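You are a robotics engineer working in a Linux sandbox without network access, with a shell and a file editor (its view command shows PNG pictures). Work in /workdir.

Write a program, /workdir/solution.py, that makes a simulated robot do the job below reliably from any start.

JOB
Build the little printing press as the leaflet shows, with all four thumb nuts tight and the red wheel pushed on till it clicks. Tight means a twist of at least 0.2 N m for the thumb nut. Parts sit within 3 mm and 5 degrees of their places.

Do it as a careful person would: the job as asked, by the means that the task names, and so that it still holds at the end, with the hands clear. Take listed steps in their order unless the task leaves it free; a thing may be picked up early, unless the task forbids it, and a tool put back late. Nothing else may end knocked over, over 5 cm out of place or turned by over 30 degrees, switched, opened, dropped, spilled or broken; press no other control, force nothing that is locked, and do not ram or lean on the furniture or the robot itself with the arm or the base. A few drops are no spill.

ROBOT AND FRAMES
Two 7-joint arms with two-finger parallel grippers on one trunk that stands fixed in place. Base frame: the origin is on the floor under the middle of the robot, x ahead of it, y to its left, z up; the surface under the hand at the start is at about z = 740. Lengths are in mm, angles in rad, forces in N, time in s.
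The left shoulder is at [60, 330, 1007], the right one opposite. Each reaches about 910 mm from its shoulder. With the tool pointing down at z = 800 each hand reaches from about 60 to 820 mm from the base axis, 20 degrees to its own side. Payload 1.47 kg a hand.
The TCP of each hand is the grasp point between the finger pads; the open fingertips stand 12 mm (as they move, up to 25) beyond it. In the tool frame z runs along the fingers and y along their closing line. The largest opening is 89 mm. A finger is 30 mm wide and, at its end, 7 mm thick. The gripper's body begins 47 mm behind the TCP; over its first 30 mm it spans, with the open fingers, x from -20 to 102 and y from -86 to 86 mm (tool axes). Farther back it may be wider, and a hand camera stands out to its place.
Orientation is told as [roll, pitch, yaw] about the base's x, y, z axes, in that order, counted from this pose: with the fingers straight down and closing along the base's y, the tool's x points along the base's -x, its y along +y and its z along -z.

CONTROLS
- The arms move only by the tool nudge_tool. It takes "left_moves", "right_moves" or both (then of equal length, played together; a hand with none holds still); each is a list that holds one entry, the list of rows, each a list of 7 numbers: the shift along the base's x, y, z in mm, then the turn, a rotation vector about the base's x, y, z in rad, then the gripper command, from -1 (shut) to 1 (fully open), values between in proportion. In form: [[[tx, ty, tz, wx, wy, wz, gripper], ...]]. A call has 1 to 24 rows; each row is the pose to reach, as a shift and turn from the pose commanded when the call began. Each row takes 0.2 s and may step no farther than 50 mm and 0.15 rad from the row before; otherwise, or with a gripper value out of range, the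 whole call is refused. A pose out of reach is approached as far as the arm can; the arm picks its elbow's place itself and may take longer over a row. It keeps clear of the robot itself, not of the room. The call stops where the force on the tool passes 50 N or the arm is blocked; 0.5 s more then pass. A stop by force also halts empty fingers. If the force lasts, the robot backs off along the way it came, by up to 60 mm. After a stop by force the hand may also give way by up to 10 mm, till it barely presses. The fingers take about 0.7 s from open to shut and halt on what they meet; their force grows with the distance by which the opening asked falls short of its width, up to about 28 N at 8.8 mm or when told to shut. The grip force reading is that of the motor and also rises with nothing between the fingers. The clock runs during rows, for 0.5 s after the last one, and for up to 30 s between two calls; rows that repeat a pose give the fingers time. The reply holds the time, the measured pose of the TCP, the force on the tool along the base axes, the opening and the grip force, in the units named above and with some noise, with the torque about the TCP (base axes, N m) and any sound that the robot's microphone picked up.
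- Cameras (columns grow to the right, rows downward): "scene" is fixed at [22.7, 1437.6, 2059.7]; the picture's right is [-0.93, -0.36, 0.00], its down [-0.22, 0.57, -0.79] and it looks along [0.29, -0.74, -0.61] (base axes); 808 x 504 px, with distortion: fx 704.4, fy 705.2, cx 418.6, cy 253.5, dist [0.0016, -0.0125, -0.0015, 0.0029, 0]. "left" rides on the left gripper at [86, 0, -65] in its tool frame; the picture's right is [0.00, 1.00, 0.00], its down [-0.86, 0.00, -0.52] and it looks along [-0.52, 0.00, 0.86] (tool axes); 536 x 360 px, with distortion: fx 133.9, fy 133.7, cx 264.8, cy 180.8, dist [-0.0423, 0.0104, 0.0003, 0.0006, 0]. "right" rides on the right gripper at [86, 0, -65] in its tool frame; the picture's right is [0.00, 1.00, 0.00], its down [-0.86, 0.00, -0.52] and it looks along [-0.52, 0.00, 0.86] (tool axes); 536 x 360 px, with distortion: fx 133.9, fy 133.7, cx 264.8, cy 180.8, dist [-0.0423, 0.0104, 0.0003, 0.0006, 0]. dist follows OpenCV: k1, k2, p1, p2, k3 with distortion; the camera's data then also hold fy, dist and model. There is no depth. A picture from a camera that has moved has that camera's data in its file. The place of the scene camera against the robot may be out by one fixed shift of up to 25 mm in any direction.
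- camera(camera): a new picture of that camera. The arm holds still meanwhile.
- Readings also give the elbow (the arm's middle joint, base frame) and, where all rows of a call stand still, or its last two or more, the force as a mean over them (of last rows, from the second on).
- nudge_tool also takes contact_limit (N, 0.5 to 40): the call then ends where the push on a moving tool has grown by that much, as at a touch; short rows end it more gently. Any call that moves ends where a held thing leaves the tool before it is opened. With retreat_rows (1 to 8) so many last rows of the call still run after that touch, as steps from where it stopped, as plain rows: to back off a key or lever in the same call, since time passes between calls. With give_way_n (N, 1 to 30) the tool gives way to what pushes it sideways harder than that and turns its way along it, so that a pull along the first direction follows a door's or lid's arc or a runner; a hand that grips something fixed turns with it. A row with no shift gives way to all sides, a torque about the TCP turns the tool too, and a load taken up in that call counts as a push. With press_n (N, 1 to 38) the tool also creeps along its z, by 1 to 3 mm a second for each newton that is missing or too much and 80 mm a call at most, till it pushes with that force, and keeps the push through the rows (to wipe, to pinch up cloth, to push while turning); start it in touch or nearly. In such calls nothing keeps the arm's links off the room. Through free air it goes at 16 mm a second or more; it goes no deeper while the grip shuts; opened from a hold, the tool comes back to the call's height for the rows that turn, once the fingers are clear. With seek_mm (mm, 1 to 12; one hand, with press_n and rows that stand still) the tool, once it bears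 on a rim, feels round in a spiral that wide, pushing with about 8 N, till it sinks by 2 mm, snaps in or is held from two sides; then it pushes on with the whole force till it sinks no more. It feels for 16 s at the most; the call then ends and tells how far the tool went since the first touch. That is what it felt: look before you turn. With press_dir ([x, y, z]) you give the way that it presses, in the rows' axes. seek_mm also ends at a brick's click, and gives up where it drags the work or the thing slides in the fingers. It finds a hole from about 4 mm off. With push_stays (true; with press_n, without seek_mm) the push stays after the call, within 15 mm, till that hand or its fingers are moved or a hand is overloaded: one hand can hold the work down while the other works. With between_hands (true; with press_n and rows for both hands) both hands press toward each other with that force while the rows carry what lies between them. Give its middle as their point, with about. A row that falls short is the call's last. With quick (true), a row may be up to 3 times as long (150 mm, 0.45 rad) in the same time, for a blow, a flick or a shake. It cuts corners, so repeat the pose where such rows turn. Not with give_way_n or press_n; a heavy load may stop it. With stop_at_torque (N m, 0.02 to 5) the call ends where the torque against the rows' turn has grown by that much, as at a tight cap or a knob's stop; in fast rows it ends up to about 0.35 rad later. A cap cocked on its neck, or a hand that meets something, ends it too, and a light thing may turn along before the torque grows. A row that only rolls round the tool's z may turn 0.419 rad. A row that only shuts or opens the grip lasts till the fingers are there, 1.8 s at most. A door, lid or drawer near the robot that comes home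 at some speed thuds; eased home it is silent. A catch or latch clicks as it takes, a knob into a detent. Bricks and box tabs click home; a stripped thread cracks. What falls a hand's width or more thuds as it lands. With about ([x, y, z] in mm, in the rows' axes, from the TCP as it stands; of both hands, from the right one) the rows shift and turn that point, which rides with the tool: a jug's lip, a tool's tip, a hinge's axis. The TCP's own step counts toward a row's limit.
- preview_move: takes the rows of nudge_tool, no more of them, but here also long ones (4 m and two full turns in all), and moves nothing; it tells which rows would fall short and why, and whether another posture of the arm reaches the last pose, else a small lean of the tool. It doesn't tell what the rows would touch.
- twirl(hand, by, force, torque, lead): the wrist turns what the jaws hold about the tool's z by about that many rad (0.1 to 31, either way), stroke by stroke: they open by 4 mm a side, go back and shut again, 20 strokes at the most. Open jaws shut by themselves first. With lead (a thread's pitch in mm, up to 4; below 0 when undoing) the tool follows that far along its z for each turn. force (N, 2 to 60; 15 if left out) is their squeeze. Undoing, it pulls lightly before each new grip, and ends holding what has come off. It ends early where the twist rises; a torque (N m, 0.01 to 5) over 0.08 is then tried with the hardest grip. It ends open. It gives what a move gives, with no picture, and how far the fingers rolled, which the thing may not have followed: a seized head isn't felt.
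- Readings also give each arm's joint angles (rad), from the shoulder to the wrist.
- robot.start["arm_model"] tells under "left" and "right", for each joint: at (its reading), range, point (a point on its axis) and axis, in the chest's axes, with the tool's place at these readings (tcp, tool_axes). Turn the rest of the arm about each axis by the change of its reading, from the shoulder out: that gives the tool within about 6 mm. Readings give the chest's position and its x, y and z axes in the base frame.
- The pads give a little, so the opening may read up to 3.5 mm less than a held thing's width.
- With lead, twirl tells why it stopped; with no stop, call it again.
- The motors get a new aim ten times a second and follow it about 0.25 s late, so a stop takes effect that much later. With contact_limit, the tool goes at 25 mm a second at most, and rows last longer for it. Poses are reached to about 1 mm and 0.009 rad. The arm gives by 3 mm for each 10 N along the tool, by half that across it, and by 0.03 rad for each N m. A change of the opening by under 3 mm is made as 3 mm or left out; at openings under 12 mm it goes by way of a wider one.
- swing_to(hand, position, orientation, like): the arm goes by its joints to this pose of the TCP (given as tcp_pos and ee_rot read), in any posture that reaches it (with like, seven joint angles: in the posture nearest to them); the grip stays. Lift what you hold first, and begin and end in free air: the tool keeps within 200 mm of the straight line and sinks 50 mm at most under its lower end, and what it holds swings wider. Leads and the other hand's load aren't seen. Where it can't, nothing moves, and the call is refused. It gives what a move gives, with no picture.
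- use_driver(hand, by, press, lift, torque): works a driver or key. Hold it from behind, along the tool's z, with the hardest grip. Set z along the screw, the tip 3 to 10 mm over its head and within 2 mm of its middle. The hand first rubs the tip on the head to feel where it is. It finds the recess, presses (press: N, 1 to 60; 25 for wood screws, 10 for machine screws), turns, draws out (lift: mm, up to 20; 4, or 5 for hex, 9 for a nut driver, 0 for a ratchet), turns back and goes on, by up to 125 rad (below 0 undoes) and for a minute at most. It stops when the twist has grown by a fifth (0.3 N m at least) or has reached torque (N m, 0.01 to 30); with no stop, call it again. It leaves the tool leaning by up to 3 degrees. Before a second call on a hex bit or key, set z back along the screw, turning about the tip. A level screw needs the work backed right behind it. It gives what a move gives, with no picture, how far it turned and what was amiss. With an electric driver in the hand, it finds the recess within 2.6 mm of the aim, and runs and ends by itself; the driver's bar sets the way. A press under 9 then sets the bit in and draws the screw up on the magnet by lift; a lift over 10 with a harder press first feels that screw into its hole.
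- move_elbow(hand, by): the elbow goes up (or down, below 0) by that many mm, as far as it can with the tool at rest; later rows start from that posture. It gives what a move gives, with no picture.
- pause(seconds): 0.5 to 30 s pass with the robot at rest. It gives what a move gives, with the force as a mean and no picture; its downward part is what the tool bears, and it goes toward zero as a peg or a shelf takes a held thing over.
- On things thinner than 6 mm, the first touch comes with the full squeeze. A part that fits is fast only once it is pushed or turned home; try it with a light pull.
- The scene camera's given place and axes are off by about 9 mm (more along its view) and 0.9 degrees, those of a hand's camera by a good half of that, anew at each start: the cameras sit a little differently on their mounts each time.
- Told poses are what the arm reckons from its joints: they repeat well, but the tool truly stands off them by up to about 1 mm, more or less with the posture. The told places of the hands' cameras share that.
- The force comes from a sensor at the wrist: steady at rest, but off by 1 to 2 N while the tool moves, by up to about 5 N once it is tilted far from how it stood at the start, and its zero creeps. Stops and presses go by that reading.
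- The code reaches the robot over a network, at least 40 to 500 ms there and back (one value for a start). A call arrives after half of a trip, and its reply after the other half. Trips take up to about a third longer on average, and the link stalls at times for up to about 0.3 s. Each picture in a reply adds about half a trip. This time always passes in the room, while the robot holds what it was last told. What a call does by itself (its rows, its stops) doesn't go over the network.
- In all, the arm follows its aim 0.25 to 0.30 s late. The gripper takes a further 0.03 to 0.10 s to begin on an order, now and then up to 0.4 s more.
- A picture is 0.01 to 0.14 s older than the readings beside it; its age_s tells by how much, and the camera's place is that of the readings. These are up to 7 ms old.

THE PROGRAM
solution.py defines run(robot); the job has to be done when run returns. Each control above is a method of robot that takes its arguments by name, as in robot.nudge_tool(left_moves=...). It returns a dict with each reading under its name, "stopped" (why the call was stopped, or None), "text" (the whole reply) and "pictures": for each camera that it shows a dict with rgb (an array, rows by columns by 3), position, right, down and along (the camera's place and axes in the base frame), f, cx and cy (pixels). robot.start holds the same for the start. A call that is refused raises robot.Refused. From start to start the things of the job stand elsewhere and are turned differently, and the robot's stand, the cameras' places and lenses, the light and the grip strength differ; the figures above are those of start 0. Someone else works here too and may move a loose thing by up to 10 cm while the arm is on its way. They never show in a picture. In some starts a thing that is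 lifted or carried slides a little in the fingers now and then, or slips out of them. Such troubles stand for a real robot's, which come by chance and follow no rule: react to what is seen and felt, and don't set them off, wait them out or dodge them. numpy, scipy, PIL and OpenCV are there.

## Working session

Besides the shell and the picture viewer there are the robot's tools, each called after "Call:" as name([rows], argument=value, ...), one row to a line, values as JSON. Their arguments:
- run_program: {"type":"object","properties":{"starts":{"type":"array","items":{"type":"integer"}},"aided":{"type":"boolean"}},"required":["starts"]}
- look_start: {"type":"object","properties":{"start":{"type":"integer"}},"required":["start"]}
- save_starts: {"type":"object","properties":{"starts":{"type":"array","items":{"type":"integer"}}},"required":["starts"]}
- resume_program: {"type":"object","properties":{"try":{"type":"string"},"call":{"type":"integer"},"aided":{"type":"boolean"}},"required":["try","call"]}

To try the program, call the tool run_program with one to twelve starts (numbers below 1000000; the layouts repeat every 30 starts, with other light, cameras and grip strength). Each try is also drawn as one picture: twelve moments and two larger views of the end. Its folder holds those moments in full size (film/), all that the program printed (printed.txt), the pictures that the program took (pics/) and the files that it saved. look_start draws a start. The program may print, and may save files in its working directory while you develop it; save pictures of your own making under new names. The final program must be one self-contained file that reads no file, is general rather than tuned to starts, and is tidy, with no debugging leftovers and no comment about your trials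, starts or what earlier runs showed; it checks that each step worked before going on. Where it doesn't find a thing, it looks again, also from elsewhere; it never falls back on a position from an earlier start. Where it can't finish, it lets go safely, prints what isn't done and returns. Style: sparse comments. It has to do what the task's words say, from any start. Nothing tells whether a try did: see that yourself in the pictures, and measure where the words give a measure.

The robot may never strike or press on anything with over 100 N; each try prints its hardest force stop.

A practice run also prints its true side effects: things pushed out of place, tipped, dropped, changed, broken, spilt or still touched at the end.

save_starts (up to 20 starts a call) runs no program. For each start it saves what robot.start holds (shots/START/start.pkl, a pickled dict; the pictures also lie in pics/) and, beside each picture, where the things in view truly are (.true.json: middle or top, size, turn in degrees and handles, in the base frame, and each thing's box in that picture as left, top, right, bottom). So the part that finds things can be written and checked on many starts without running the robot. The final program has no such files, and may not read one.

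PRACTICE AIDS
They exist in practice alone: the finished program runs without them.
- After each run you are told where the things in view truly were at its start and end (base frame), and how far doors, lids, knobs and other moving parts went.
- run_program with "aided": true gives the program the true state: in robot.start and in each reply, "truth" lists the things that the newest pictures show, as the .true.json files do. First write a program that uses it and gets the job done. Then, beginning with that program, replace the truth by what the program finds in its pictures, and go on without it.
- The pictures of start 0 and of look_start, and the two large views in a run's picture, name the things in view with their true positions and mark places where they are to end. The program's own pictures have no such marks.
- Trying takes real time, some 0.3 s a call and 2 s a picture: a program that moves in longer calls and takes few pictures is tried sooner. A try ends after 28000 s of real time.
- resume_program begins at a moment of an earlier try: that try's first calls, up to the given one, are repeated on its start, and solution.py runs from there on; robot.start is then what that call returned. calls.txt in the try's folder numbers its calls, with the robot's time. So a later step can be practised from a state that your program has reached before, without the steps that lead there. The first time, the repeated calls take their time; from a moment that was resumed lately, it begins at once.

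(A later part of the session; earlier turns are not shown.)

```bash
cd /workdir/dev; cat src/f_find.py; cat src/e0_colours.py
```

```text
# ---------------------------------------------------------------- finding things

def likeness(S, T, views, others):
    """The mean odds of the right colours over what should show of S at T, and how many pixels that is."""
    aims = S.low + (S.high - S.low) * (np.arange(500)[:, None] * vec(0.8192, 0.6710, 0.5497) % 1)
    total = count = 1e-6
    for view in views:
        eye = apply(inv(T), view.T[:3, 3])
        rays = unit(aims - eye)
        reach, piece, _ = S.cast(eye, rays)
        P, stuff = apply(T, eye + rays[piece >= 0] * reach[piece >= 0, None]), S.stuff[piece[piece >= 0]]
        area = np.abs(unit(S.middle - eye)) @ ((S.high - S.low).prod() / (S.high - S.low))
        weight = view.density(P) * ~view.hidden(P, others) * area / len(aims)
        for name in view.odds.keys() & set(stuff):
            i = stuff == name
            total += view.sample(view.odds[name], view.pixels(P[None, i]))[0] @ weight[i]
            count += weight[i].sum()
    return total / count, count


def match(S, poses, views, masks, reach, step):
    """That one of the poses, shifted along the table by up to `reach`, whose silhouettes cover the best colours."""
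    centre = apply(poses[0], S.middle)
    n, m = int(1.5 * S.radius / step) + 1, int(reach / step)
    line = np.arange(-n - m, n + m + 1) * step
    grid = centre + np.stack(np.meshgrid(line, line, [0], indexing="ij"), -1)[:, :, 0]
    stuffs = sorted(views[0].odds.keys() & set(S.stuff))
    ends = np.cumsum([2 * rings.shape[1] for rings, _ in S.pieces])[:-1]
    scores = np.zeros((len(poses), 2 * m + 1, 2 * m + 1))
    for view, mask in zip(views, masks):
        eye, uv = view.T[:3, 3], view.pixels(grid)
        maps = [view.sample(view.odds[stuff] * mask, uv, cv2.BORDER_CONSTANT) for stuff in stuffs]
        weight = (eye[2] - centre[2]) / np.linalg.norm(eye - centre) ** 2
        for score, T in zip(scores, poses):
            P = apply(T, S.corners)
            P = eye + (P - eye) * (eye[2] - centre[2]) / np.maximum(eye[2] - P[:, 2:], 10)
            canvas = np.zeros((2 * n + 1,) * 2, np.uint8)
            for points, stuff in zip(np.split((P - centre)[:, 1::-1] / step + n, ends), S.stuff):
                paint(canvas, points, stuffs.index(stuff) + 1 if stuff in stuffs else 0)
            for k, image in enumerate(maps):
                score += weight * cv2.matchTemplate(image, np.float32(canvas == k + 1), cv2.TM_CCORR)
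    k, i, j = np.unravel_index(scores.argmax(), scores.shape)
    return shifted(poses[k], vec(i - m, j - m, 0) * step)


def best_views(S, T, views, others, most=6):
    P = apply(T, S.probes[::len(S.probes) // 25])
    worth = [np.sum(view.density(P) * ~view.hidden(P, others)) for view in views]
    return [views[k] for k in np.argsort(worth)[::-1][:most] if worth[k] > 0.1 * max(worth)]


def turned(S, T, angles):
    return [nudged(T, vec(0, 0, 0, 0, 0, a), S.middle) for a in angles]


def locate(S, poses, views, masks, reach):
    """A coarse match, then a finer one about it."""
    step = max(S.radius / 18, 1.5)
    T = match(S, poses, views, masks, reach, step)
    return match(S, turned(S, T, np.radians([0, -8, -4, 4, 8])), views, masks, 2 * step, step / 2)


def peaks(stuff, grid, size, views, masks):
    """Places on this grid where the pictures agree on a colour, the likeliest first."""
    total, seen = 0.0, 0.0
    for view, mask in zip(views, masks):
        uv, weight = view.pixels(grid), np.sqrt(view.density(grid))
        total += weight * view.sample(view.odds[stuff] * mask, uv)
        seen += weight * view.sample(mask, uv)
    score = cv2.GaussianBlur(total / (seen + 0.25 * np.sqrt(len(views))), (0, 0), size / 12)
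    while score.max() > 0.15:
        place = grid.reshape(-1, 3)[score.argmax()]
        score[np.linalg.norm(grid - place, axis=2) < 1.3 * size] = 0
        yield place


def bareness(S, T, views, others):
    """What share of the table round about S looks bare."""
    a = np.arange(24) * np.pi / 12
    u, P = np.c_[np.cos(a), np.sin(a), 0 * a], apply(T, S.corners)
    ring = np.vstack([P[(P @ u.T).argmax(0)] + u * d for d in (7, 16)]) * (1, 1, 0) + TABLE * EZ
    bare = count = 1e-6
    for view in views:
        weight = view.density(ring) * ~view.hidden(ring, [(S, T), *others]) * (ring[:, 0] > BRINK)
        bare += weight @ (view.sample(view.odds["table"], view.pixels(ring[None]))[0] > 0)
        count += weight.sum()
    return bare / count


def find_frame(views):
    masks = [view.uncovered([]) for view in views]
    for x, y, _ in itertools.islice(peaks("green", table_grid(3.0, TABLE + 70), 120, views, masks), 4):
        F = locate(FRAME, turned(FRAME, flat(x, y, TABLE), np.radians(range(-80, 90, 10))), views, masks, 90)
        colour, pixels = likeness(FRAME, F, views, [])
        if colour > 1.3 and pixels > 1000:
            return F
    return None


def find_leaflet(F, views):
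    """Where the leaflet stands from the frame: at the longest edge from which on paper shows."""
    grid, paper, seen = apply(F, table_grid(3.0, 0, (110, 300), (-480, 420))), 0.0, 1e-9
    for view in views:
        uv = view.pixels(grid)
        weight = view.density(grid) * view.sample(view.uncovered([(FRAME, F)]), uv)
        paper, seen = paper + weight * view.sample(view.odds["white"], uv), seen + weight
    edge = cv2.matchTemplate(np.float32(paper / seen), np.float32(np.outer(np.repeat([-1, 1], 6), np.ones(143))), cv2.TM_CCORR)
    foot, middle = np.unravel_index(edge.argmax(), edge.shape)
    return flat(110 + 3 * (foot + 5), 3 * (middle + 71) - 480, 0)


def rested(kind, T):
    """T put level on the part's rest, the table, the frame's base or the bed, where it is nearly so."""
    for R, shelf in itertools.product(kind.lies, (kind.shelf, 0, 39, 88)):
        lean = np.cross(T[:3, :3] @ R[2], EZ)
        even = nudged(T, np.r_[0, 0, 0, lean], kind.solid.middle)
        even[2, 3] = kind.lying(R, shelf)[2, 3]
        if T[2, :3] @ R[2] > np.cos(max(0.06, 2 / kind.solid.radius)) and abs(even[2, 3] - T[2, 3]) < 4:
            return even
    return T


def right_way_round(T, views, others):
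    """The wheel's pose T, turned about if its steel cap shows on the other face of the red hub."""
    a, vote = np.arange(12) * np.pi / 6, 0.0
    for view, side in itertools.product(views, (-1, 1)):
        P = apply(T, np.c_[np.full(12, 11 * side), 6.5 * np.cos(a), 6.5 * np.sin(a)])
        facing = np.maximum(side * unit(view.T[:3, 3] - P) @ T[:3, 0] - 0.2, 0)
        red, green, _ = view.sample(view.rgb, view.pixels(P[None]))[0].T + 0.02
        vote += side * (view.density(P) * facing * ~view.hidden(P, others)) @ (np.log(red / green) - 0.7)
    return T if vote > -0.1 else T @ flat(0, 0, 0, np.pi)


class Find:
    """A part fitted to the pictures. Its mark is well above nil if it is really there; its score ranks it among rivals."""

    def __init__(self, kind, T, views, others, doubt=1.0):
        S, self.views = kind.solid, best_views(kind.solid, T, views, others)
        sway = doubt * (0.01 + kind.shelf / 160)
        sigma = [4, 4, doubt * (1 + kind.shelf / 3), sway, sway, 0.1]
        T, _, _ = settle(S, T, self.views, sigma, (7, 4, 3, 2)[kind is not BED:], others)
        self.T, self.support, _ = settle(S, rested(kind, T), self.views, [2, 2, 0.3, 0.003, 0.003, 0.03], (2, 1.5), others)
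        if kind is WHEEL:
            self.T = right_way_round(self.T, self.views, others)
        self.colour, self.pixels = likeness(S, self.T, self.views, others)
        if kind is NUT and self.T[2, 3] > TABLE + 35:
            # A nut that lies in the press mirrors it, so either its colour or its outline has to do.
            self.support, self.colour = self.support + 0.35 * (self.colour > 0.3), max(self.colour, 5 * self.support - 1)
        self.score = self.support + 0.2 * self.colour
        self.mark = min(self.support - 0.2, self.score - 0.55, self.pixels / 40 - 1)


def identify(kind, place, views, masks, others, tipped, floor):
    """The best fit of a part near this place, however it is turned; with `tipped`, however it lies."""
    S, finds = kind.solid, []
    for k, R in enumerate(kind.lies if tipped else kind.lies[:1]):
        T = shifted(kind.lying(R, floor or kind.shelf * (k == 0)), place * (1, 1, 0))
        near = best_views(S, T, views, others)
        span = 1 if kind is NUT and abs(R[2, 2]) > 0.9 else 180
        for flip in (0, 180)[:1 + (span > 1 and (k > 0 or not kind.flips))] if near else ():
            yaws = np.radians(np.arange(0, span, 12) + flip - 84)
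            rough = locate(S, turned(S, T, yaws), near, [masks[view] for view in near], max(0.8 * S.radius, 14))
            finds.append(Find(kind, rough, views, others))
            finds[-1].score -= 0.02 * (k > 0 or flip > 0)
    finds.sort(key=lambda find: -find.score)
    for find in finds[:2] if tipped and len(views) > 1 else ():
        leaning = Find(kind, find.T, views, others, 25 if kind.rest is None else 2)
        leaning.score -= 0.06
        if clearance([(S, leaning.T)], others, 4, 0) < 4 or bareness(S, leaning.T, leaning.views, others) < 0.7:
            finds.append(leaning)
    return max(finds, key=lambda find: find.score, default=None)


def discover(kind, wanted, views, others, grid, tipped):
    """The likeliest parts of this kind over this grid, which lies on the table or on a floor above it."""
    S, found, others, floor = kind.solid, [], list(others), np.round(grid[0, 0, 2] - TABLE)
    masks = {view: view.uncovered([(B, TB) for B, TB in others if not floor or kind.stuff in B.stuff]) for view in views}
    height = kind.lying(np.eye(3), kind.shelf)[2, 3] + S.middle[2] - TABLE
    grid = grid + EZ * (min(height, 30) if tipped else height)

    def vacant(p, margin):
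        return all(B.distance(apply(inv(TB), p[None]), 20) > margin and np.linalg.norm(apply(TB, B.middle) - p) > 12
                   for B, TB in others)

    places = (p for p in peaks(kind.stuff, grid, max(kind.width, 20), views, masks.values()) if vacant(p, 4))
    for place in itertools.islice(places, wanted + 4):
        find = identify(kind, place, views, masks, others, tipped, floor)
        if find:
            find.mark -= max(0, 0.6 - bareness(S, find.T, find.views, others))
            if find.mark > 0.08 and vacant(apply(find.T, S.middle), 0):
                found.append(find)
                others.append((S, find.T))
                masks.update({view: mask * view.uncovered([(S, find.T)]) for view, mask in masks.items()})
        if sum(find.mark > 0.28 for find in found) >= wanted:
            break
    return sorted(found, key=lambda find: -find.mark)[:wanted]


# ---------------------------------------------------------------- colours

# A one-layer network: a pixel's colour against the table's (TONES), to the stuff that it shows (STUFFS).
TONES = np.float32([
    [0.78, -11.14, 13.97, 6.07, 2.27, -0.11, -1.25, -10.01, 3.71, 13.38, -13.84],
    [0.65, -1.91, -2.89, 1.43, -0.16, -6.66, -1.19, -1.14, 1.55, 0.38, -0.79],
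    [-1.82, -0.51, 4.16, 2.34, 0.52, -0.59, 1.78, 0.72, 0.66, 1.33, -3.08],
    [-0.98, -9.81, 4.67, 7.60, -81.35, 5.72, 7.30, -18.56, 0.84, 10.23, -0.91],
    [1.43, -4.02, -1.93, -1.10, -9.67, -0.87, 1.80, -5.02, 4.15, 3.07, -0.51],
    [-0.41, -0.46, 0.67, 0.93, -0.42, -1.35, 1.35, 0.45, 0.76, 0.59, -1.46],
    [-1.76, 1.18, -0.64, 0.53, 0.31, 1.98, 0.03, 0.42, 1.28, 0.62, 2.79],
])
STUFFS = {
    "table": [-1.94, -0.13, -2.63, 2.47, -0.14, 3.89, -0.81, 3.85, -3.56, 6.65, -1.61, -2.17],
    "wood": [0.13, 1.59, 1.00, 2.80, -0.52, -0.11, 1.32, -4.83, 0.10, 0.78, 3.46, -2.07],
    "green": [0.50, -1.38, -1.44, -4.64, 0.52, 0.59, 3.71, 1.02, -1.31, -2.36, -0.00, 0.10],
    "red": [-0.29, 0.73, 1.99, 4.84, -1.61, -0.14, -3.44, 0.50, 0.54, 1.21, -0.98, -0.89],
    "orange": [-3.19, -5.56, -0.23, -1.51, -0.81, 2.94, 3.49, -0.43, -1.73, -0.02, -3.05, 1.52],
    "brown": [-3.74, -5.40, 0.06, 2.69, 0.10, 0.68, -1.46, -3.13, -2.52, -3.26, 3.20, 0.27],
    "yellow": [2.76, 2.12, 2.32, -3.20, 0.95, 1.42, 5.26, 2.65, 1.09, 1.37, 0.46, -0.13],
    "bronze": [0.51, -0.14, 1.17, -0.35, 1.22, 3.73, 4.44, -1.70, -1.20, -0.67, 0.50, 1.08],
    "white": [0.06, 3.87, -1.14, 2.24, 1.33, 0.26, -2.27, -0.14, 1.46, -1.52, -1.88, -0.27],
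    "steel": [-0.69, -0.10, 1.18, 0.97, -0.29, -1.66, -3.87, 0.59, 1.97, -1.76, 2.65, 0.58],
    "black": [3.68, 3.33, -1.34, -4.52, 0.33, -3.93, -2.26, 2.06, 4.20, -0.36, -1.57, -1.82],
    "rubber": [2.20, 1.11, -0.91, -1.83, -1.13, -7.64, -4.15, -0.45, 0.94, -0.02, -1.20, 3.97],
}
```

```bash
cd /workdir/dev; cat src/i_job.py | head -340
```

```text
# ---------------------------------------------------------------- handling parts

class Builder(Rig):
    def __init__(self, robot):
        super().__init__(robot)
        self.open, self.dead_ends = [(kind, seat) for kind in KINDS for seat in range(len(kind.seats))], []

    def seat_pose(self, kind, seat, F=None):
        return (self.F if F is None else F) @ flat(*kind.seats[seat])

    def sources(self, things):
        return [Stop(arm, t, t.T, self.obstacles(t)) for t in things for arm in self.arms]

    def plan_mount(self, sources, seat):
        kind = sources[0].kind
        goal = shifted(self.seat_pose(kind, seat), kind.way * kind.short)
        obstacles = self.obstacles(*self.loose(kind))
        targets = {arm: Stop(arm, sources[0].thing, goal, obstacles, kind.rise, kind.way, kind.drop, False) for arm in self.arms}
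        return best_plan([(source, targets[source.arm]) for source in sources]), targets

    def free_spots(self, thing, near):
        """Level places on the table with room all round for this part and the fingers, the nearest first."""
        x, y = self.F[:2, 3]
        grid = table_grid(30.0, TABLE + 6, (310, x), (y - 480, y + 480)).reshape(-1, 3)
        room = np.min([S.distances(apply(inv(T), grid)) for S, T in self.obstacles(thing)], 0)
        room = np.minimum(room, grid[:, 0] - 270) - thing.solid.radius
        cost = np.linalg.norm(grid[:, :2] - near, axis=1) + 6 * np.maximum(70 - room, 0)
        return [grid[k] * (1, 1, 0) for k in np.argsort(cost) if room[k] > 15]

    def stands(self, thing, lies):
        """Free places for a part to lie in one of these ways."""
        kind = thing.kind
        for lie, spot in itertools.product(lies, self.free_spots(thing, vec(430, 0))[:12:6]):
            for quarter in range(4 if lie[2, 2] < 0.9 or kind.rest else 1 + kind.flips):
                yield flat(*spot, quarter * np.pi / 2) @ kind.lying(lie)

    def plan_shift(self, sources, targets):
        """A plan to lay a part down for a better grasp: upright, else nearer to it, else handier, else toppling."""
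        thing, kind = sources[0].thing, sources[0].kind
        obstacles, R = self.obstacles(thing), kind.toppled(thing.T)[:3, :3]
        tipped = R[2, 2] < 0.9

        def move(stops, poses, test=lambda T: True):
            for T in poses:
                plan = best_plan([(s, Stop(s.arm, thing, T, obstacles, 24, drop=10 * tipped)) for s in stops], 150)
                if plan and test(T):
                    return plan

        def at(T):
            return [Stop(arm, thing, T, obstacles) for arm in self.arms]

        def mountable(T):
            return not targets or best_plan([(s, targets[s.arm]) for s in at(T)])

        def untried(T):
            return all(np.any(np.greater(apart(kind.like(T, end), end), (12, 0.3))) for end in self.dead_ends)

        slots = [T for owner, T in self.slots
                 if owner is kind and kind.rest is RACK and clearance([(kind.solid, T)], self.solids(), 4) > 3]
        plan = move(sources, filter(untried, (*slots, *self.stands(thing, kind.lies[:1]))), mountable)
        if plan or not tipped:
            return plan
        better = sorted((lie for lie in kind.lies if lie[2, 2] > R[2, 2] + 0.5), key=lambda lie: -lie[2, 2])
        tilts = [R @ rot(axis * 0.8) for axis in (EY, -EY, EX, -EX)]
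        return move(sources, self.stands(thing, better[1:])) \
            or move(sources, self.stands(thing, [R]), lambda T: mountable(T) or move(at(T), self.stands(thing, better))) \
            or move(sources, self.stands(thing, [lie for lie in tilts if lie[2, 2] > R[2, 2] + 0.15]))

    def sight_loose(self, thing, view, reach, turn):
        """Finds a loose part anew, near where it should lie."""
        kind, S, others = thing.kind, thing.solid, self.solids(thing)
        rough = locate(S, turned(S, thing.T, np.radians(range(-turn, turn + 1, 12))), [view], [view.uncovered(others)], reach)
        guesses = [thing.T, rough]
        if apart(kind.toppled(rough), rough)[1] > 0.06:
            guesses.append(shifted(kind.lying(kind.toppled(rough)[:3, :3]), apply(rough, S.middle) * (1, 1, 0)))
        find = max((Find(kind, T, [view], others, 0.3) for T in guesses), key=lambda find: find.score)
        if find.pixels < 60:
            return
        if find.score < 0.5 or find.support < 0.12:
            self.forget(thing, True)
            raise Trouble(f"the {kind.name} is not where it was")
        unmoved, support, _ = settle(S, thing.T, [view], [0.6, 0.6, 0.5, 0.003, 0.003, 0.02], (3, 2, 1.5, 1.5), others)
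        thing.T = unmoved if support > 0.88 * find.support else kind.like(find.T, thing.T)

    def take(self, plan, lift=28):
        """Looks at the part from close by, pinches it and lifts it."""
        arm, thing = plan.arm, plan.thing
        kind, grasp = thing.kind, plan.turn @ plan.hold
        if thing.seat is None:
            planned = thing.T @ grasp
            self.sight_loose(thing, self.view_of(thing, arm, over(kind, planned, HOVER), plan.gap), 16, 24)
            shift, turn = apart(thing.T @ grasp, planned)
            if shift > 5 or turn > 0.12:
                raise Trouble(f"the {kind.name} lies otherwise")
        tool = thing.T @ grasp
        if self.busy is not arm or abs(arm.asked - plan.gap) > 2 or apart(arm.T, over(kind, tool, HOVER))[0] > 7:
            self.travel(arm, over(kind, tool, HOVER), plan.gap)
        if arm.creep(over(kind, tool, 30), tool, limit=6) < 3:
            arm.jaws(0)
        if arm.asked or abs(arm.gap - plan.width) > 2:
            arm.jaws(plan.gap)
            arm.line(over(kind, tool, HOVER))
            arm.shunned.append(tool)
            if thing.seat is None:
                self.forget(thing, True)
            raise Trouble(f"the {kind.name} was missed")
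        thing.hold = shifted(inv(plan.hold), (inv(arm.T) @ tool)[:3, 3] * (1, 0, 1))
        arm.load, thing.width, thing.origin = thing, arm.gap, thing.T @ plan.turn
        self.clicked &= kind is not WHEEL
        if lift and not arm.line(shifted(arm.T, lift * EZ), pace=0.1, hold=0, contact_limit=17):
            arm.line(tool, pace=0.1)
            self.let_go(arm)
            raise Trouble(f"the {kind.name} is caught")

    def sight_load(self, arm, view):
        """Finds how the part sits between the fingers, where it may have sagged or swung."""
        thing, camera = arm.load, inv(view.T) @ arm.T
        S, others, droop = thing.solid, self.solids(thing), 0.04 if thing.kind is BED else 0.004
        pivot = vec(0, 0, fingertip(thing.width) - 5)

        def fit(sag, sigma, reaches):
            def hold(x):
                sunk = shifted(thing.hold, -(sag + x[6]) * arm.T[2, :3])
                return nudged(sunk, x[:6], apply(inv(sunk), pivot))

            x, support, _ = align(S, [view], lambda x, k: camera @ hold(x), sigma, reaches, others)
            return support, hold(x)

        support, hold = fit(0, [1.2, 0.5, 0.5, droop, 0.012, 0.004, 0.4], (3, 2, 1.5, 1.5))
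        for slack, swing, gain in ((1, 0.015, 0.07), (5, 0.15, 0.15)):
            if slack == 1 or support < 0.35:
                sigma = [slack, 0.5, 0.5 * slack, 3 * droop, swing, 0.01, 3]
                other = max((fit(sag, sigma, (9, 6, 4, 3, 2, 1.5)[2 * (slack == 1):]) for sag in (2, 7)), key=lambda f: f[0])
                moved = np.linalg.norm(apply(other[1], S.corners) - apply(hold, S.corners), axis=1).max()
                if moved < 0.6 * S.radius and other[0] > support + (gain if moved > 2 else 0.3):
                    support, hold = other
        thing.hold, thing.T = hold, arm.T @ hold
        return support

    def sight_frame(self, view):
        """The frame as this picture shows it, which shares the picture's errors with the parts in it."""
        return settle(FRAME, self.F, [view], [1, 1, 0.7, 0.002, 0.002, 0.004], (3, 2, 1.5, 1.5), self.solids()[3:])[0]

    def feel_in(self, arm, tool, start, end):
        """Slides the load from `start` to `end` along its way; where it is held up, it is rubbed about till it drops in."""
        kind, way = arm.load.kind, arm.load.kind.way
        arm.send([shifted(tool, way * start)] * 3)
        idle, side, deepest = arm.force, np.zeros(3), np.inf

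        def bearing():
            """The height, the place to the side at which the load would be free, and the push from the side."""
            offset, push = (arm.T - tool)[:3, 3], arm.force - idle
            push -= way * (push @ way)
            return offset @ way, offset - way * (offset @ way) + 0.15 * push, np.linalg.norm(push)

        for attempt in range(10):
            arm.creep(shifted(tool, side + way * end), limit=8 if deepest < kind.drop else 4, sprung=attempt > 0)
            height, free, push = bearing()
            if kind is NUT and height < -0.8 and arm.creep(shifted(tool, side - 4 * way), limit=2) < 1:
                break
            if height < end + (3.2 if end < 0 else 1) or attempt > 3 and height < kind.drop - 8:
                return shifted(tool, side)
            if height < deepest - 2.5:
                base, deepest, widths = free, height, [2, 3, 2.5, 4]
            if push > 2.5 and np.linalg.norm(free - side) > 0.3:
                arm.send([shifted(tool, free + way * (height + 2))] * 2, sprung=True)
                side = free
            elif widths:
                rub = [shifted(tool, base + d + way * (height - 1.5)) for d in widths.pop(0) * kind.rub]
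                arm.send(rub, sprung=True, contact_limit=9)
                side = bearing()[1]
            else:
                break
        arm.line(shifted(tool, side + way * start), pace=0.25)
        raise Trouble(f"the {kind.name} does not go in")

    def set_in(self, plan, seat):
        """Brings the held part to its seat, slides it in and lets go."""
        arm, thing, kind, way = plan.arm, plan.thing, plan.thing.kind, plan.way
        for attempt in range(3):
            self.travel(arm, shifted(plan.goal, way * plan.rise) @ inv(thing.hold))
            view = self.look(arm)
            self.sight_load(arm, view)
            goal = self.sight_frame(view) @ inv(self.F) @ plan.goal
            tool = goal @ inv(thing.hold)
            if apart(tool, plan.goal @ plan.hold)[0] > 12 or arm.follow(arm.q, [shifted(tool, way * plan.rise)]) is None \
                    or clearance([(gripper(round(thing.width + 7))[0], shifted(tool, way * plan.drop))], self.obstacles(thing), 1) < 0:
                raise Trouble(f"the {kind.name} has slid in the fingers")
            arm.line(shifted(tool, way * plan.rise))
            try:
                if kind is BED:
                    tilted = nudged(tool, np.r_[0, 0, 0, 0.04 * goal[:3, 0] * -1], thing.hold[:3, 3])
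                    arm.line(shifted(tilted, way * plan.rise))
                    tool = shifted(tool, (self.feel_in(arm, tilted, plan.rise, 5) - tilted)[:3, 3])
                    if arm.creep(shifted(tool, -1.5 * way), limit=6) > 3:
                        arm.line(shifted(tilted, way * 5), shifted(tilted, way * plan.rise), pace=0.25)
                        raise Trouble("the bed does not go down")
                    # A slight wag lets the far end drop between the walls.
                    arm.send([nudged(arm.T, np.r_[0, 0, 0, a * EZ], np.zeros(3)) for a in np.repeat([0.013, -0.013, 0], 3)])
                else:
                    tool = self.feel_in(arm, tool, plan.rise, plan.drop or -1.5)
                break
            except Trouble:
                arm.check_load()
                if attempt == 2:
                    arm.shunned.append(tool)
                    raise
        self.let_go(arm, way)
        thing.T, thing.seat = goal if kind is NUT else plan.goal, seat

    def let_go(self, arm, way=EZ):
        width = arm.load.width
        arm.jaws(width + 9)
        clear = arm.T @ flat(0, 0, -18)
        arm.line(clear, tool_pose(arm.raised(stance(shifted(clear, 25 * way)), 0)), pace=0.2, hold=2, contact_limit=15)

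    def set_down(self, arm, T, drop=0):
        """Lays the held part down, or lets it go just above the table; unless it stands firmly, it has to be found anew."""
        thing = arm.load
        self.travel(arm, shifted(T, 24 * EZ) @ inv(thing.hold))
        self.sight_load(arm, self.look(arm))
        tool = T @ inv(thing.hold)
        if apart(tool, arm.T)[1] > 0.25:
            tool = shifted(arm.T, -24 * EZ)
        arm.line(shifted(tool, 20 * EZ))
        arm.creep(shifted(tool, (drop or -4) * EZ))
        T = arm.T @ thing.hold
        thing.T, thing.seat = rested(thing.kind, thing.kind.toppled(T)), None
        self.let_go(arm)
        if drop or T[2, 2] < 0.97:
            self.forget(thing)

    def put_back(self, arm):
        """Lays the held part where it was taken from, else on a free spot, else on whatever is under it."""
        thing = arm.load
        hand, obstacles = gripper(round(thing.width + 8))[0], self.obstacles(thing)
        lying = thing.kind.lying(thing.kind.toppled(arm.T @ thing.hold)[:3, :3])
        spots = self.free_spots(thing, arm.T[:2, 3])[:24:6]
        for T in [thing.origin] + [shifted(lying, spot + h * EZ) for h in (0, 8, 16) for spot in spots]:
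            tool = T @ inv(thing.hold)
            above = shifted(tool, 24 * EZ)
            if clearance([(hand, tool)], obstacles, 1) > 0 and (T is thing.origin or arm.reaches([above, tool], obstacles)) \
                    and all(apart(above, failed)[0] > 5 for failed in arm.shunned):
                return self.set_down(arm, T)
        arm.creep(shifted(arm.T, (TABLE - arm.T[2, 3]) * EZ))
        thing.T = arm.T @ thing.hold
        self.forget(thing)
        self.let_go(arm)

    def plan_push(self, thing, point, gap):
        """An arm and a tool pose with the fingertips' foremost edge at this point of a seated part."""
        way, hand, options = thing.kind.way, gripper(round(gap))[0], []
        swings = (0,) if gap else (0, 0.35, -0.35)
        for arm, lean, swing, sign in itertools.product(self.arms, np.radians(range(-65, 66, 5)), swings, (0, np.pi)):
            R = rot(EZ * swing) @ rot(EY * lean) @ DOWN @ rot(EZ * sign)
            tool = pose(point - R @ vec(-15 * np.sign(way @ R[:, 0]), 0, fingertip(gap)), R)
            if lean and R[:, 2] @ way < -0.7 and arm.stretch(tool) < REACH - 4:
                inward = R[:2, 0] @ unit(arm.shoulder[:2] - point[:2])
                cost = abs(lean) + abs(swing) + 0.3 * (arm is not self.busy) + 3 * max(inward - 0.7, 0)
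                options.append((cost + arm.aversion(tool[None])[0], arm, tool))
        for _, arm, tool in sorted(options, key=lambda option: option[0]):
            if clearance([(hand, tool)], self.obstacles(thing), 3) > 1 \
                    and clearance([(hand, shifted(tool, (4 + thing.kind.short) * way))], self.obstacles(), 3) > 1.5 \
                    and arm.reaches([shifted(tool, 25 * way), shifted(tool, -5 * way)], self.obstacles()):
                return arm, tool
        raise Stuck(f"the {thing.kind.name} can't be pushed home")

    def push_home(self, thing):
        """Pushes a white bearing down with the shut fingers, or the wheel's rim with the open ones till it clicks."""
        kind, way = thing.kind, thing.kind.way
        home, gap = self.seat_pose(kind, thing.seat), OPEN if kind is WHEEL else 0
        arm, tool = self.plan_push(thing, apply(home, kind.knob), gap)
        self.travel(arm, shifted(tool, 25 * way), gap)
        idle = arm.force
        arm.creep(shifted(tool, -2 * way), limit=5)
        for _ in range(32):
            left, push = (arm.T - tool)[:3, 3] @ way, (arm.force - idle) @ way
            firm = push > 44 or self.clicked if kind is WHEEL else push > (8 if left < 1.5 else 20)
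            if firm or left < -7 or not arm.send([shifted(arm.aim, -way)] * 3, sprung=True):
                break
        arm.line(shifted(tool, 3 * way), pace=0.02, hold=0, sprung=True)
        arm.line(shifted(tool, 25 * way), pace=0.3)
        if not (self.clicked if kind is WHEEL else abs(left) < 2.5):
            arm.shunned.append(tool)
            raise Trouble(f"the {kind.name} does not go home")
        thing.T = home

    def recover(self):
        """Frees the hands after a step has gone wrong, and looks for what was lost."""
        for arm in self.arms:
            thing = arm.load
            if thing and arm.gap < 4:
                thing.T, arm.load = arm.T @ thing.hold, None
                self.forget(thing)
            elif thing:
                thing.width = arm.gap
                self.put_back(arm)
            elif arm.asked == 0 and arm.gap > 4:
                arm.jaws(arm.gap + 8)
        self.follow_up()

    def shift(self, things, targets=None):
        """Moves one of these parts to a better place; False if none can be taken."""
        for thing in things:
            sources = [s for s in self.sources([thing]) if best_plan([(s, s)])]
            plan = sources and self.plan_shift(sources, targets)
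            if plan:
                self.take(plan)
                self.set_down(plan.arm, plan.goal, plan.drop)
                self.follow_up()
                return True
        return False

    def ways_out(self, thing):
        """Straight ways along which a part can slide to where it can be gripped, the shortest first."""
        obstacles, ways = self.obstacles(thing), range(0, 360, 15)
        for length in range(20, 260, 20):
            ends = {a: shifted(thing.T, length * level(a)) for a in ways}
            ways = [a for a in ways if clearance([(thing.solid, shifted(ends[a], 3 * EZ))], obstacles, 2) > 1]
            for a in list(ways):
                if all(graspable(self.arms, Thing(thing.kind, shifted(ends[a], x * EX)), obstacles) for x in (0, 7, -7)):
                    ways.remove(a)
                    yield length * level(a)

    def rake_poses(self, thing, stroke):
        """Poses of a roller that stands on end behind this part, ready to push it along."""
        S, spot, way = GUIDE.solid, thing.middle * (1, 1, 0), unit(stroke)
        obstacles = self.obstacles(thing, *self.loose(GUIDE))
        tip = spot - way * (((spot - apply(thing.T, thing.solid.corners)) @ way).max() + 12) + EZ * (thing.floor + 6)
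        for trail, aside in itertools.product((0.3, 0.6, -0.15), (0, 0.2, -0.2)):
            up = unit(EZ - trail * way + aside * EX)
            T = pose(tip + 70.5 * up, rot(unit(np.cross(EX, up)) * np.arccos(up[0])))
            if clearance([(S, T), (S, shifted(T, stroke)), (S, shifted(T, 30 * EZ))], obstacles, 3) > 2.5:
                yield T

    def plan_rake(self, thing, sources):
        obstacles, sources = self.obstacles(*self.loose(GUIDE)), [source for source in sources if best_plan([(source, source)])]
        ways = self.ways_out(thing) if sources else ()
```

```bash
cd /workdir/dev; ls ../runs/042_start1137 | head -80; awk '$1>=20 && $1<=70' ../runs/042_start1137/log.txt | cut -c1-220 | head -90
```

```text
calls.txt
film
film.png
log.txt
pics
printed.txt
shot_0004_left_survey.pkl
shot_0006_left_survey.pkl
shot_0008_left_survey.pkl
shot_0010_left_survey.pkl
shot_0012_left_survey.pkl
shot_0014_left_survey.pkl
shot_0019_right_survey.pkl
shot_0021_right_survey.pkl
shot_0023_right_survey.pkl
shot_0025_right_survey.pkl
shot_0027_right_survey.pkl
shot_0030_right_take.pkl
shot_0037_right_search_near.pkl
shot_0039_right_search_near.pkl
shot_0041_right_search_near.pkl
shot_0043_right_search_near.pkl
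shot_0045_right_search_near.pkl
shot_0047_right_search_near.pkl
shot_0049_right_search_near.pkl
shot_0051_right_search_near.pkl
shot_0053_right_search_near.pkl
shot_0059_right_take.pkl
shot_0066_right_set_in.pkl
shot_0072_right_.pkl
shot_0077_right_.pkl
shot_0079_right_search.pkl
shot_0081_right_search.pkl
shot_0083_right_search.pkl
shot_0085_right_search.pkl
shot_0087_right_search.pkl
shot_0090_left_search.pkl
shot_0092_left_search.pkl
shot_0094_left_search.pkl
shot_0096_left_search.pkl
shot_0098_left_search.pkl
shot_0100_left_search.pkl
shot_0105_right_search_near.pkl
shot_0107_right_search_near.pkl
shot_0109_right_search_near.pkl
shot_0111_right_search.pkl
shot_0113_right_search.pkl
shot_0115_right_search.pkl
shot_0117_right_search.pkl
shot_0119_right_search.pkl
shot_0121_right_search.pkl
shot_0126_left_search.pkl
shot_0128_left_search.pkl
shot_0130_left_search.pkl
shot_0132_left_search.pkl
shot_0134_left_search.pkl
shot_0136_left_search.pkl
shot_0138_left_search_near.pkl
shot_0140_left_search_near.pkl
shot_0142_left_search_near.pkl
shot_0149_right_search_near.pkl
shot_0151_right_search_near.pkl
shot_0153_right_search_near.pkl
shot_0157_right_search.pkl
shot_0159_right_search.pkl
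shot_0161_right_search.pkl
shot_0163_right_search.pkl
shot_0165_right_search.pkl
shot_0167_right_search.pkl
shot_0172_left_search.pkl
shot_0174_left_search.pkl
shot_0176_left_search.pkl
shot_0178_left_search.pkl
shot_0180_left_search.pkl
shot_0182_left_search.pkl
shot_0187_right_search_near.pkl
shot_0189_right_search_near.pkl
shot_0191_right_search_near.pkl
shot_0193_right_search_near.pkl
shot_0195_right_search_near.pkl
  27     51   F [ 649.85 -100.17  740.06] -0.04 [215. -18.] 16 things []
  27     51 shift
  27     51 mount bronze bearing 0
  27     51   take <right bronze bearing@[ 622. -289.  750.] w18.7 gap43 d4 [  4.   2. -63.]->[  5.  -0. -90.]>
  30     74     examine 0.55 [ 0.1 -0.   0.1 -0.  -0.   0.1] 
  31     80     creep [ 0.1  0.4 -0.1] [0.  0.1 0.1] 
  33     84     held gap 18.8 
  33     84   set_in <right bronze bearing@[ 622. -289.  750.] w18.7 gap43 d4 [  4.   2. -63.]->[  5.  -0. -90.]> 0
  34     88     .. nudge_tool stop= stopped in row 14 (right hand): the held thing left the tool; the commanded pose is now the measured one heard= thud  [('right', array([ 705., -112.,  934.]), array([-0.,  0.,  0.]))]
  34     88     !! Trouble the bronze bearing slipped
  34     88 forget bronze bearing@[ 705. -110.  913.]
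  34     88 search_near [ 705. -110.]
  41     99   forget bronze bearing@[ 734. -393.  750.]
  41     99   near [ 705. -110.] [] missing ['bronze bearing']
  41     99 search_near [ 734. -393.]
  47    122   forget bronze bearing@[ 639. -146.  788.]
  47    122   near [ 734. -393.] ['bed@[ 729. -450.  766.] lie0 ', 'white bearing@[ 725. -287.  753.] lie0 '] missing ['bronze bearing']
  47    122 search_near [ 639. -146.]
  53    137   near [ 639. -146.] ['bronze bearing@[535. -93. 750.] lie0 '] missing ['bronze bearing']
  53    137 mount bronze bearing 0
  53    137   take <right bronze bearing@[535. -93. 750.] w18.7 gap29 d36 [ 11. -10.  47.]->[15. -0. 90.]>
  59    162     examine 0.53 [-0.3  0.5  0.1 -0.  -0.   0.9] 
  60    168     creep [-0.2  0.8  0.1] [0.  0.1 0. ] 
  62    172     held gap 18.8 
  62    172   set_in <right bronze bearing@[535. -93. 750.] w18.7 gap29 d36 [ 11. -10.  48.]->[15. -0. 90.]> 0
  66    180     load 0.57 [-0.3  0.4  0.2 -0.  -0.1  0. ] 
  66    180     frame [ 0.1 -0.1 -0.2]
  69    188     creep [-0.  -0.2 -0.1] [-0.1  0.   0.2] 
```

```bash
cd /workdir/dev; head -30 ../runs/042_start1137/log.txt | cut -c1-260; awk '$1>=70' ../runs/042_start1137/log.txt | cut -c1-220 | head -70; ls ../runs/042_start1137 | grep state
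```

```text
   0      0 survey
   1      3   swing left
   2      5   swing right
  16     32   swing left
  27     51   F [ 649.85 -100.17  740.06] -0.04 [215. -18.] 16 things []
  27     51 shift
  27     51 mount bronze bearing 0
  27     51   take <right bronze bearing@[ 622. -289.  750.] w18.7 gap43 d4 [  4.   2. -63.]->[  5.  -0. -90.]>
  30     74     examine 0.55 [ 0.1 -0.   0.1 -0.  -0.   0.1] 
  31     80     creep [ 0.1  0.4 -0.1] [0.  0.1 0.1] 
  33     84     held gap 18.8 
  33     84   set_in <right bronze bearing@[ 622. -289.  750.] w18.7 gap43 d4 [  4.   2. -63.]->[  5.  -0. -90.]> 0
  34     88     .. nudge_tool stop= stopped in row 14 (right hand): the held thing left the tool; the commanded pose is now the measured one heard= thud  [('right', array([ 705., -112.,  934.]), array([-0.,  0.,  0.]))]
  34     88     !! Trouble the bronze bearing slipped
  34     88 forget bronze bearing@[ 705. -110.  913.]
  34     88 search_near [ 705. -110.]
  41     99   forget bronze bearing@[ 734. -393.  750.]
  41     99   near [ 705. -110.] [] missing ['bronze bearing']
  41     99 search_near [ 734. -393.]
  47    122   forget bronze bearing@[ 639. -146.  788.]
  47    122   near [ 734. -393.] ['bed@[ 729. -450.  766.] lie0 ', 'white bearing@[ 725. -287.  753.] lie0 '] missing ['bronze bearing']
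  47    122 search_near [ 639. -146.]
  53    137   near [ 639. -146.] ['bronze bearing@[535. -93. 750.] lie0 '] missing ['bronze bearing']
  53    137 mount bronze bearing 0
  53    137   take <right bronze bearing@[535. -93. 750.] w18.7 gap29 d36 [ 11. -10.  47.]->[15. -0. 90.]>
  59    162     examine 0.53 [-0.3  0.5  0.1 -0.  -0.   0.9] 
  60    168     creep [-0.2  0.8  0.1] [0.  0.1 0. ] 
  62    172     held gap 18.8 
  62    172   set_in <right bronze bearing@[535. -93. 750.] w18.7 gap29 d36 [ 11. -10.  48.]->[15. -0. 90.]> 0
  66    180     load 0.57 [-0.3  0.4  0.2 -0.  -0.1  0. ] 
  77    203 frame [-0.  -0.4 -0.1]
  77    203 gauge [-0.1 -0.6  2.8] 0.58 2.2 
  77    203 mount bronze bearing 1
  77    203   search
 100    246     search_near [ 639. -147.]
 102    272       swing left
 109    284       near [ 639. -147.] [] missing ['bronze bearing']
 123    321     swing right
 136    342     search_near [240. 130.]
 142    371       near [240. 130.] [] missing ['bronze bearing']
 142    371     search_near [ 240. -130.]
 144    376       swing left
 147    381       swing right
 153    393       near [ 240. -130.] [] missing ['bronze bearing']
 155    399     swing right
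 169    423     swing right
 182    444     search_near [ 640. -147.]
 184    461       swing left
 191    473       forget bronze bearing@[ 732. -390.  750.]
 191    473       near [ 640. -147.] [] missing ['bronze bearing']
 191    473     search_near [ 732. -390.]
 197    496       forget bronze bearing@[ 640. -146.  788.]
 197    496       near [ 732. -390.] ['bed@[ 729. -450.  766.] lie0 ', 'white bearing@[ 725. -287.  753.] lie0 '] missing ['bronze bearing']
 197    496     search_near [ 640. -146.]
 201    509       swing right
 205    516       near [ 640. -146.] [] missing ['bronze bearing']
 228    568     search_near [ 640. -146.]
 230    588       swing left
 237    600       near [ 640. -146.] [] missing ['bronze bearing']
 237    600     searched False
 237    600   !! Stuck no bronze bearing was found
 239    616 swing right
 240    618 end; cpu 163 MB 306
state_0027.pkl
state_0077.pkl
state_0237.pkl
```

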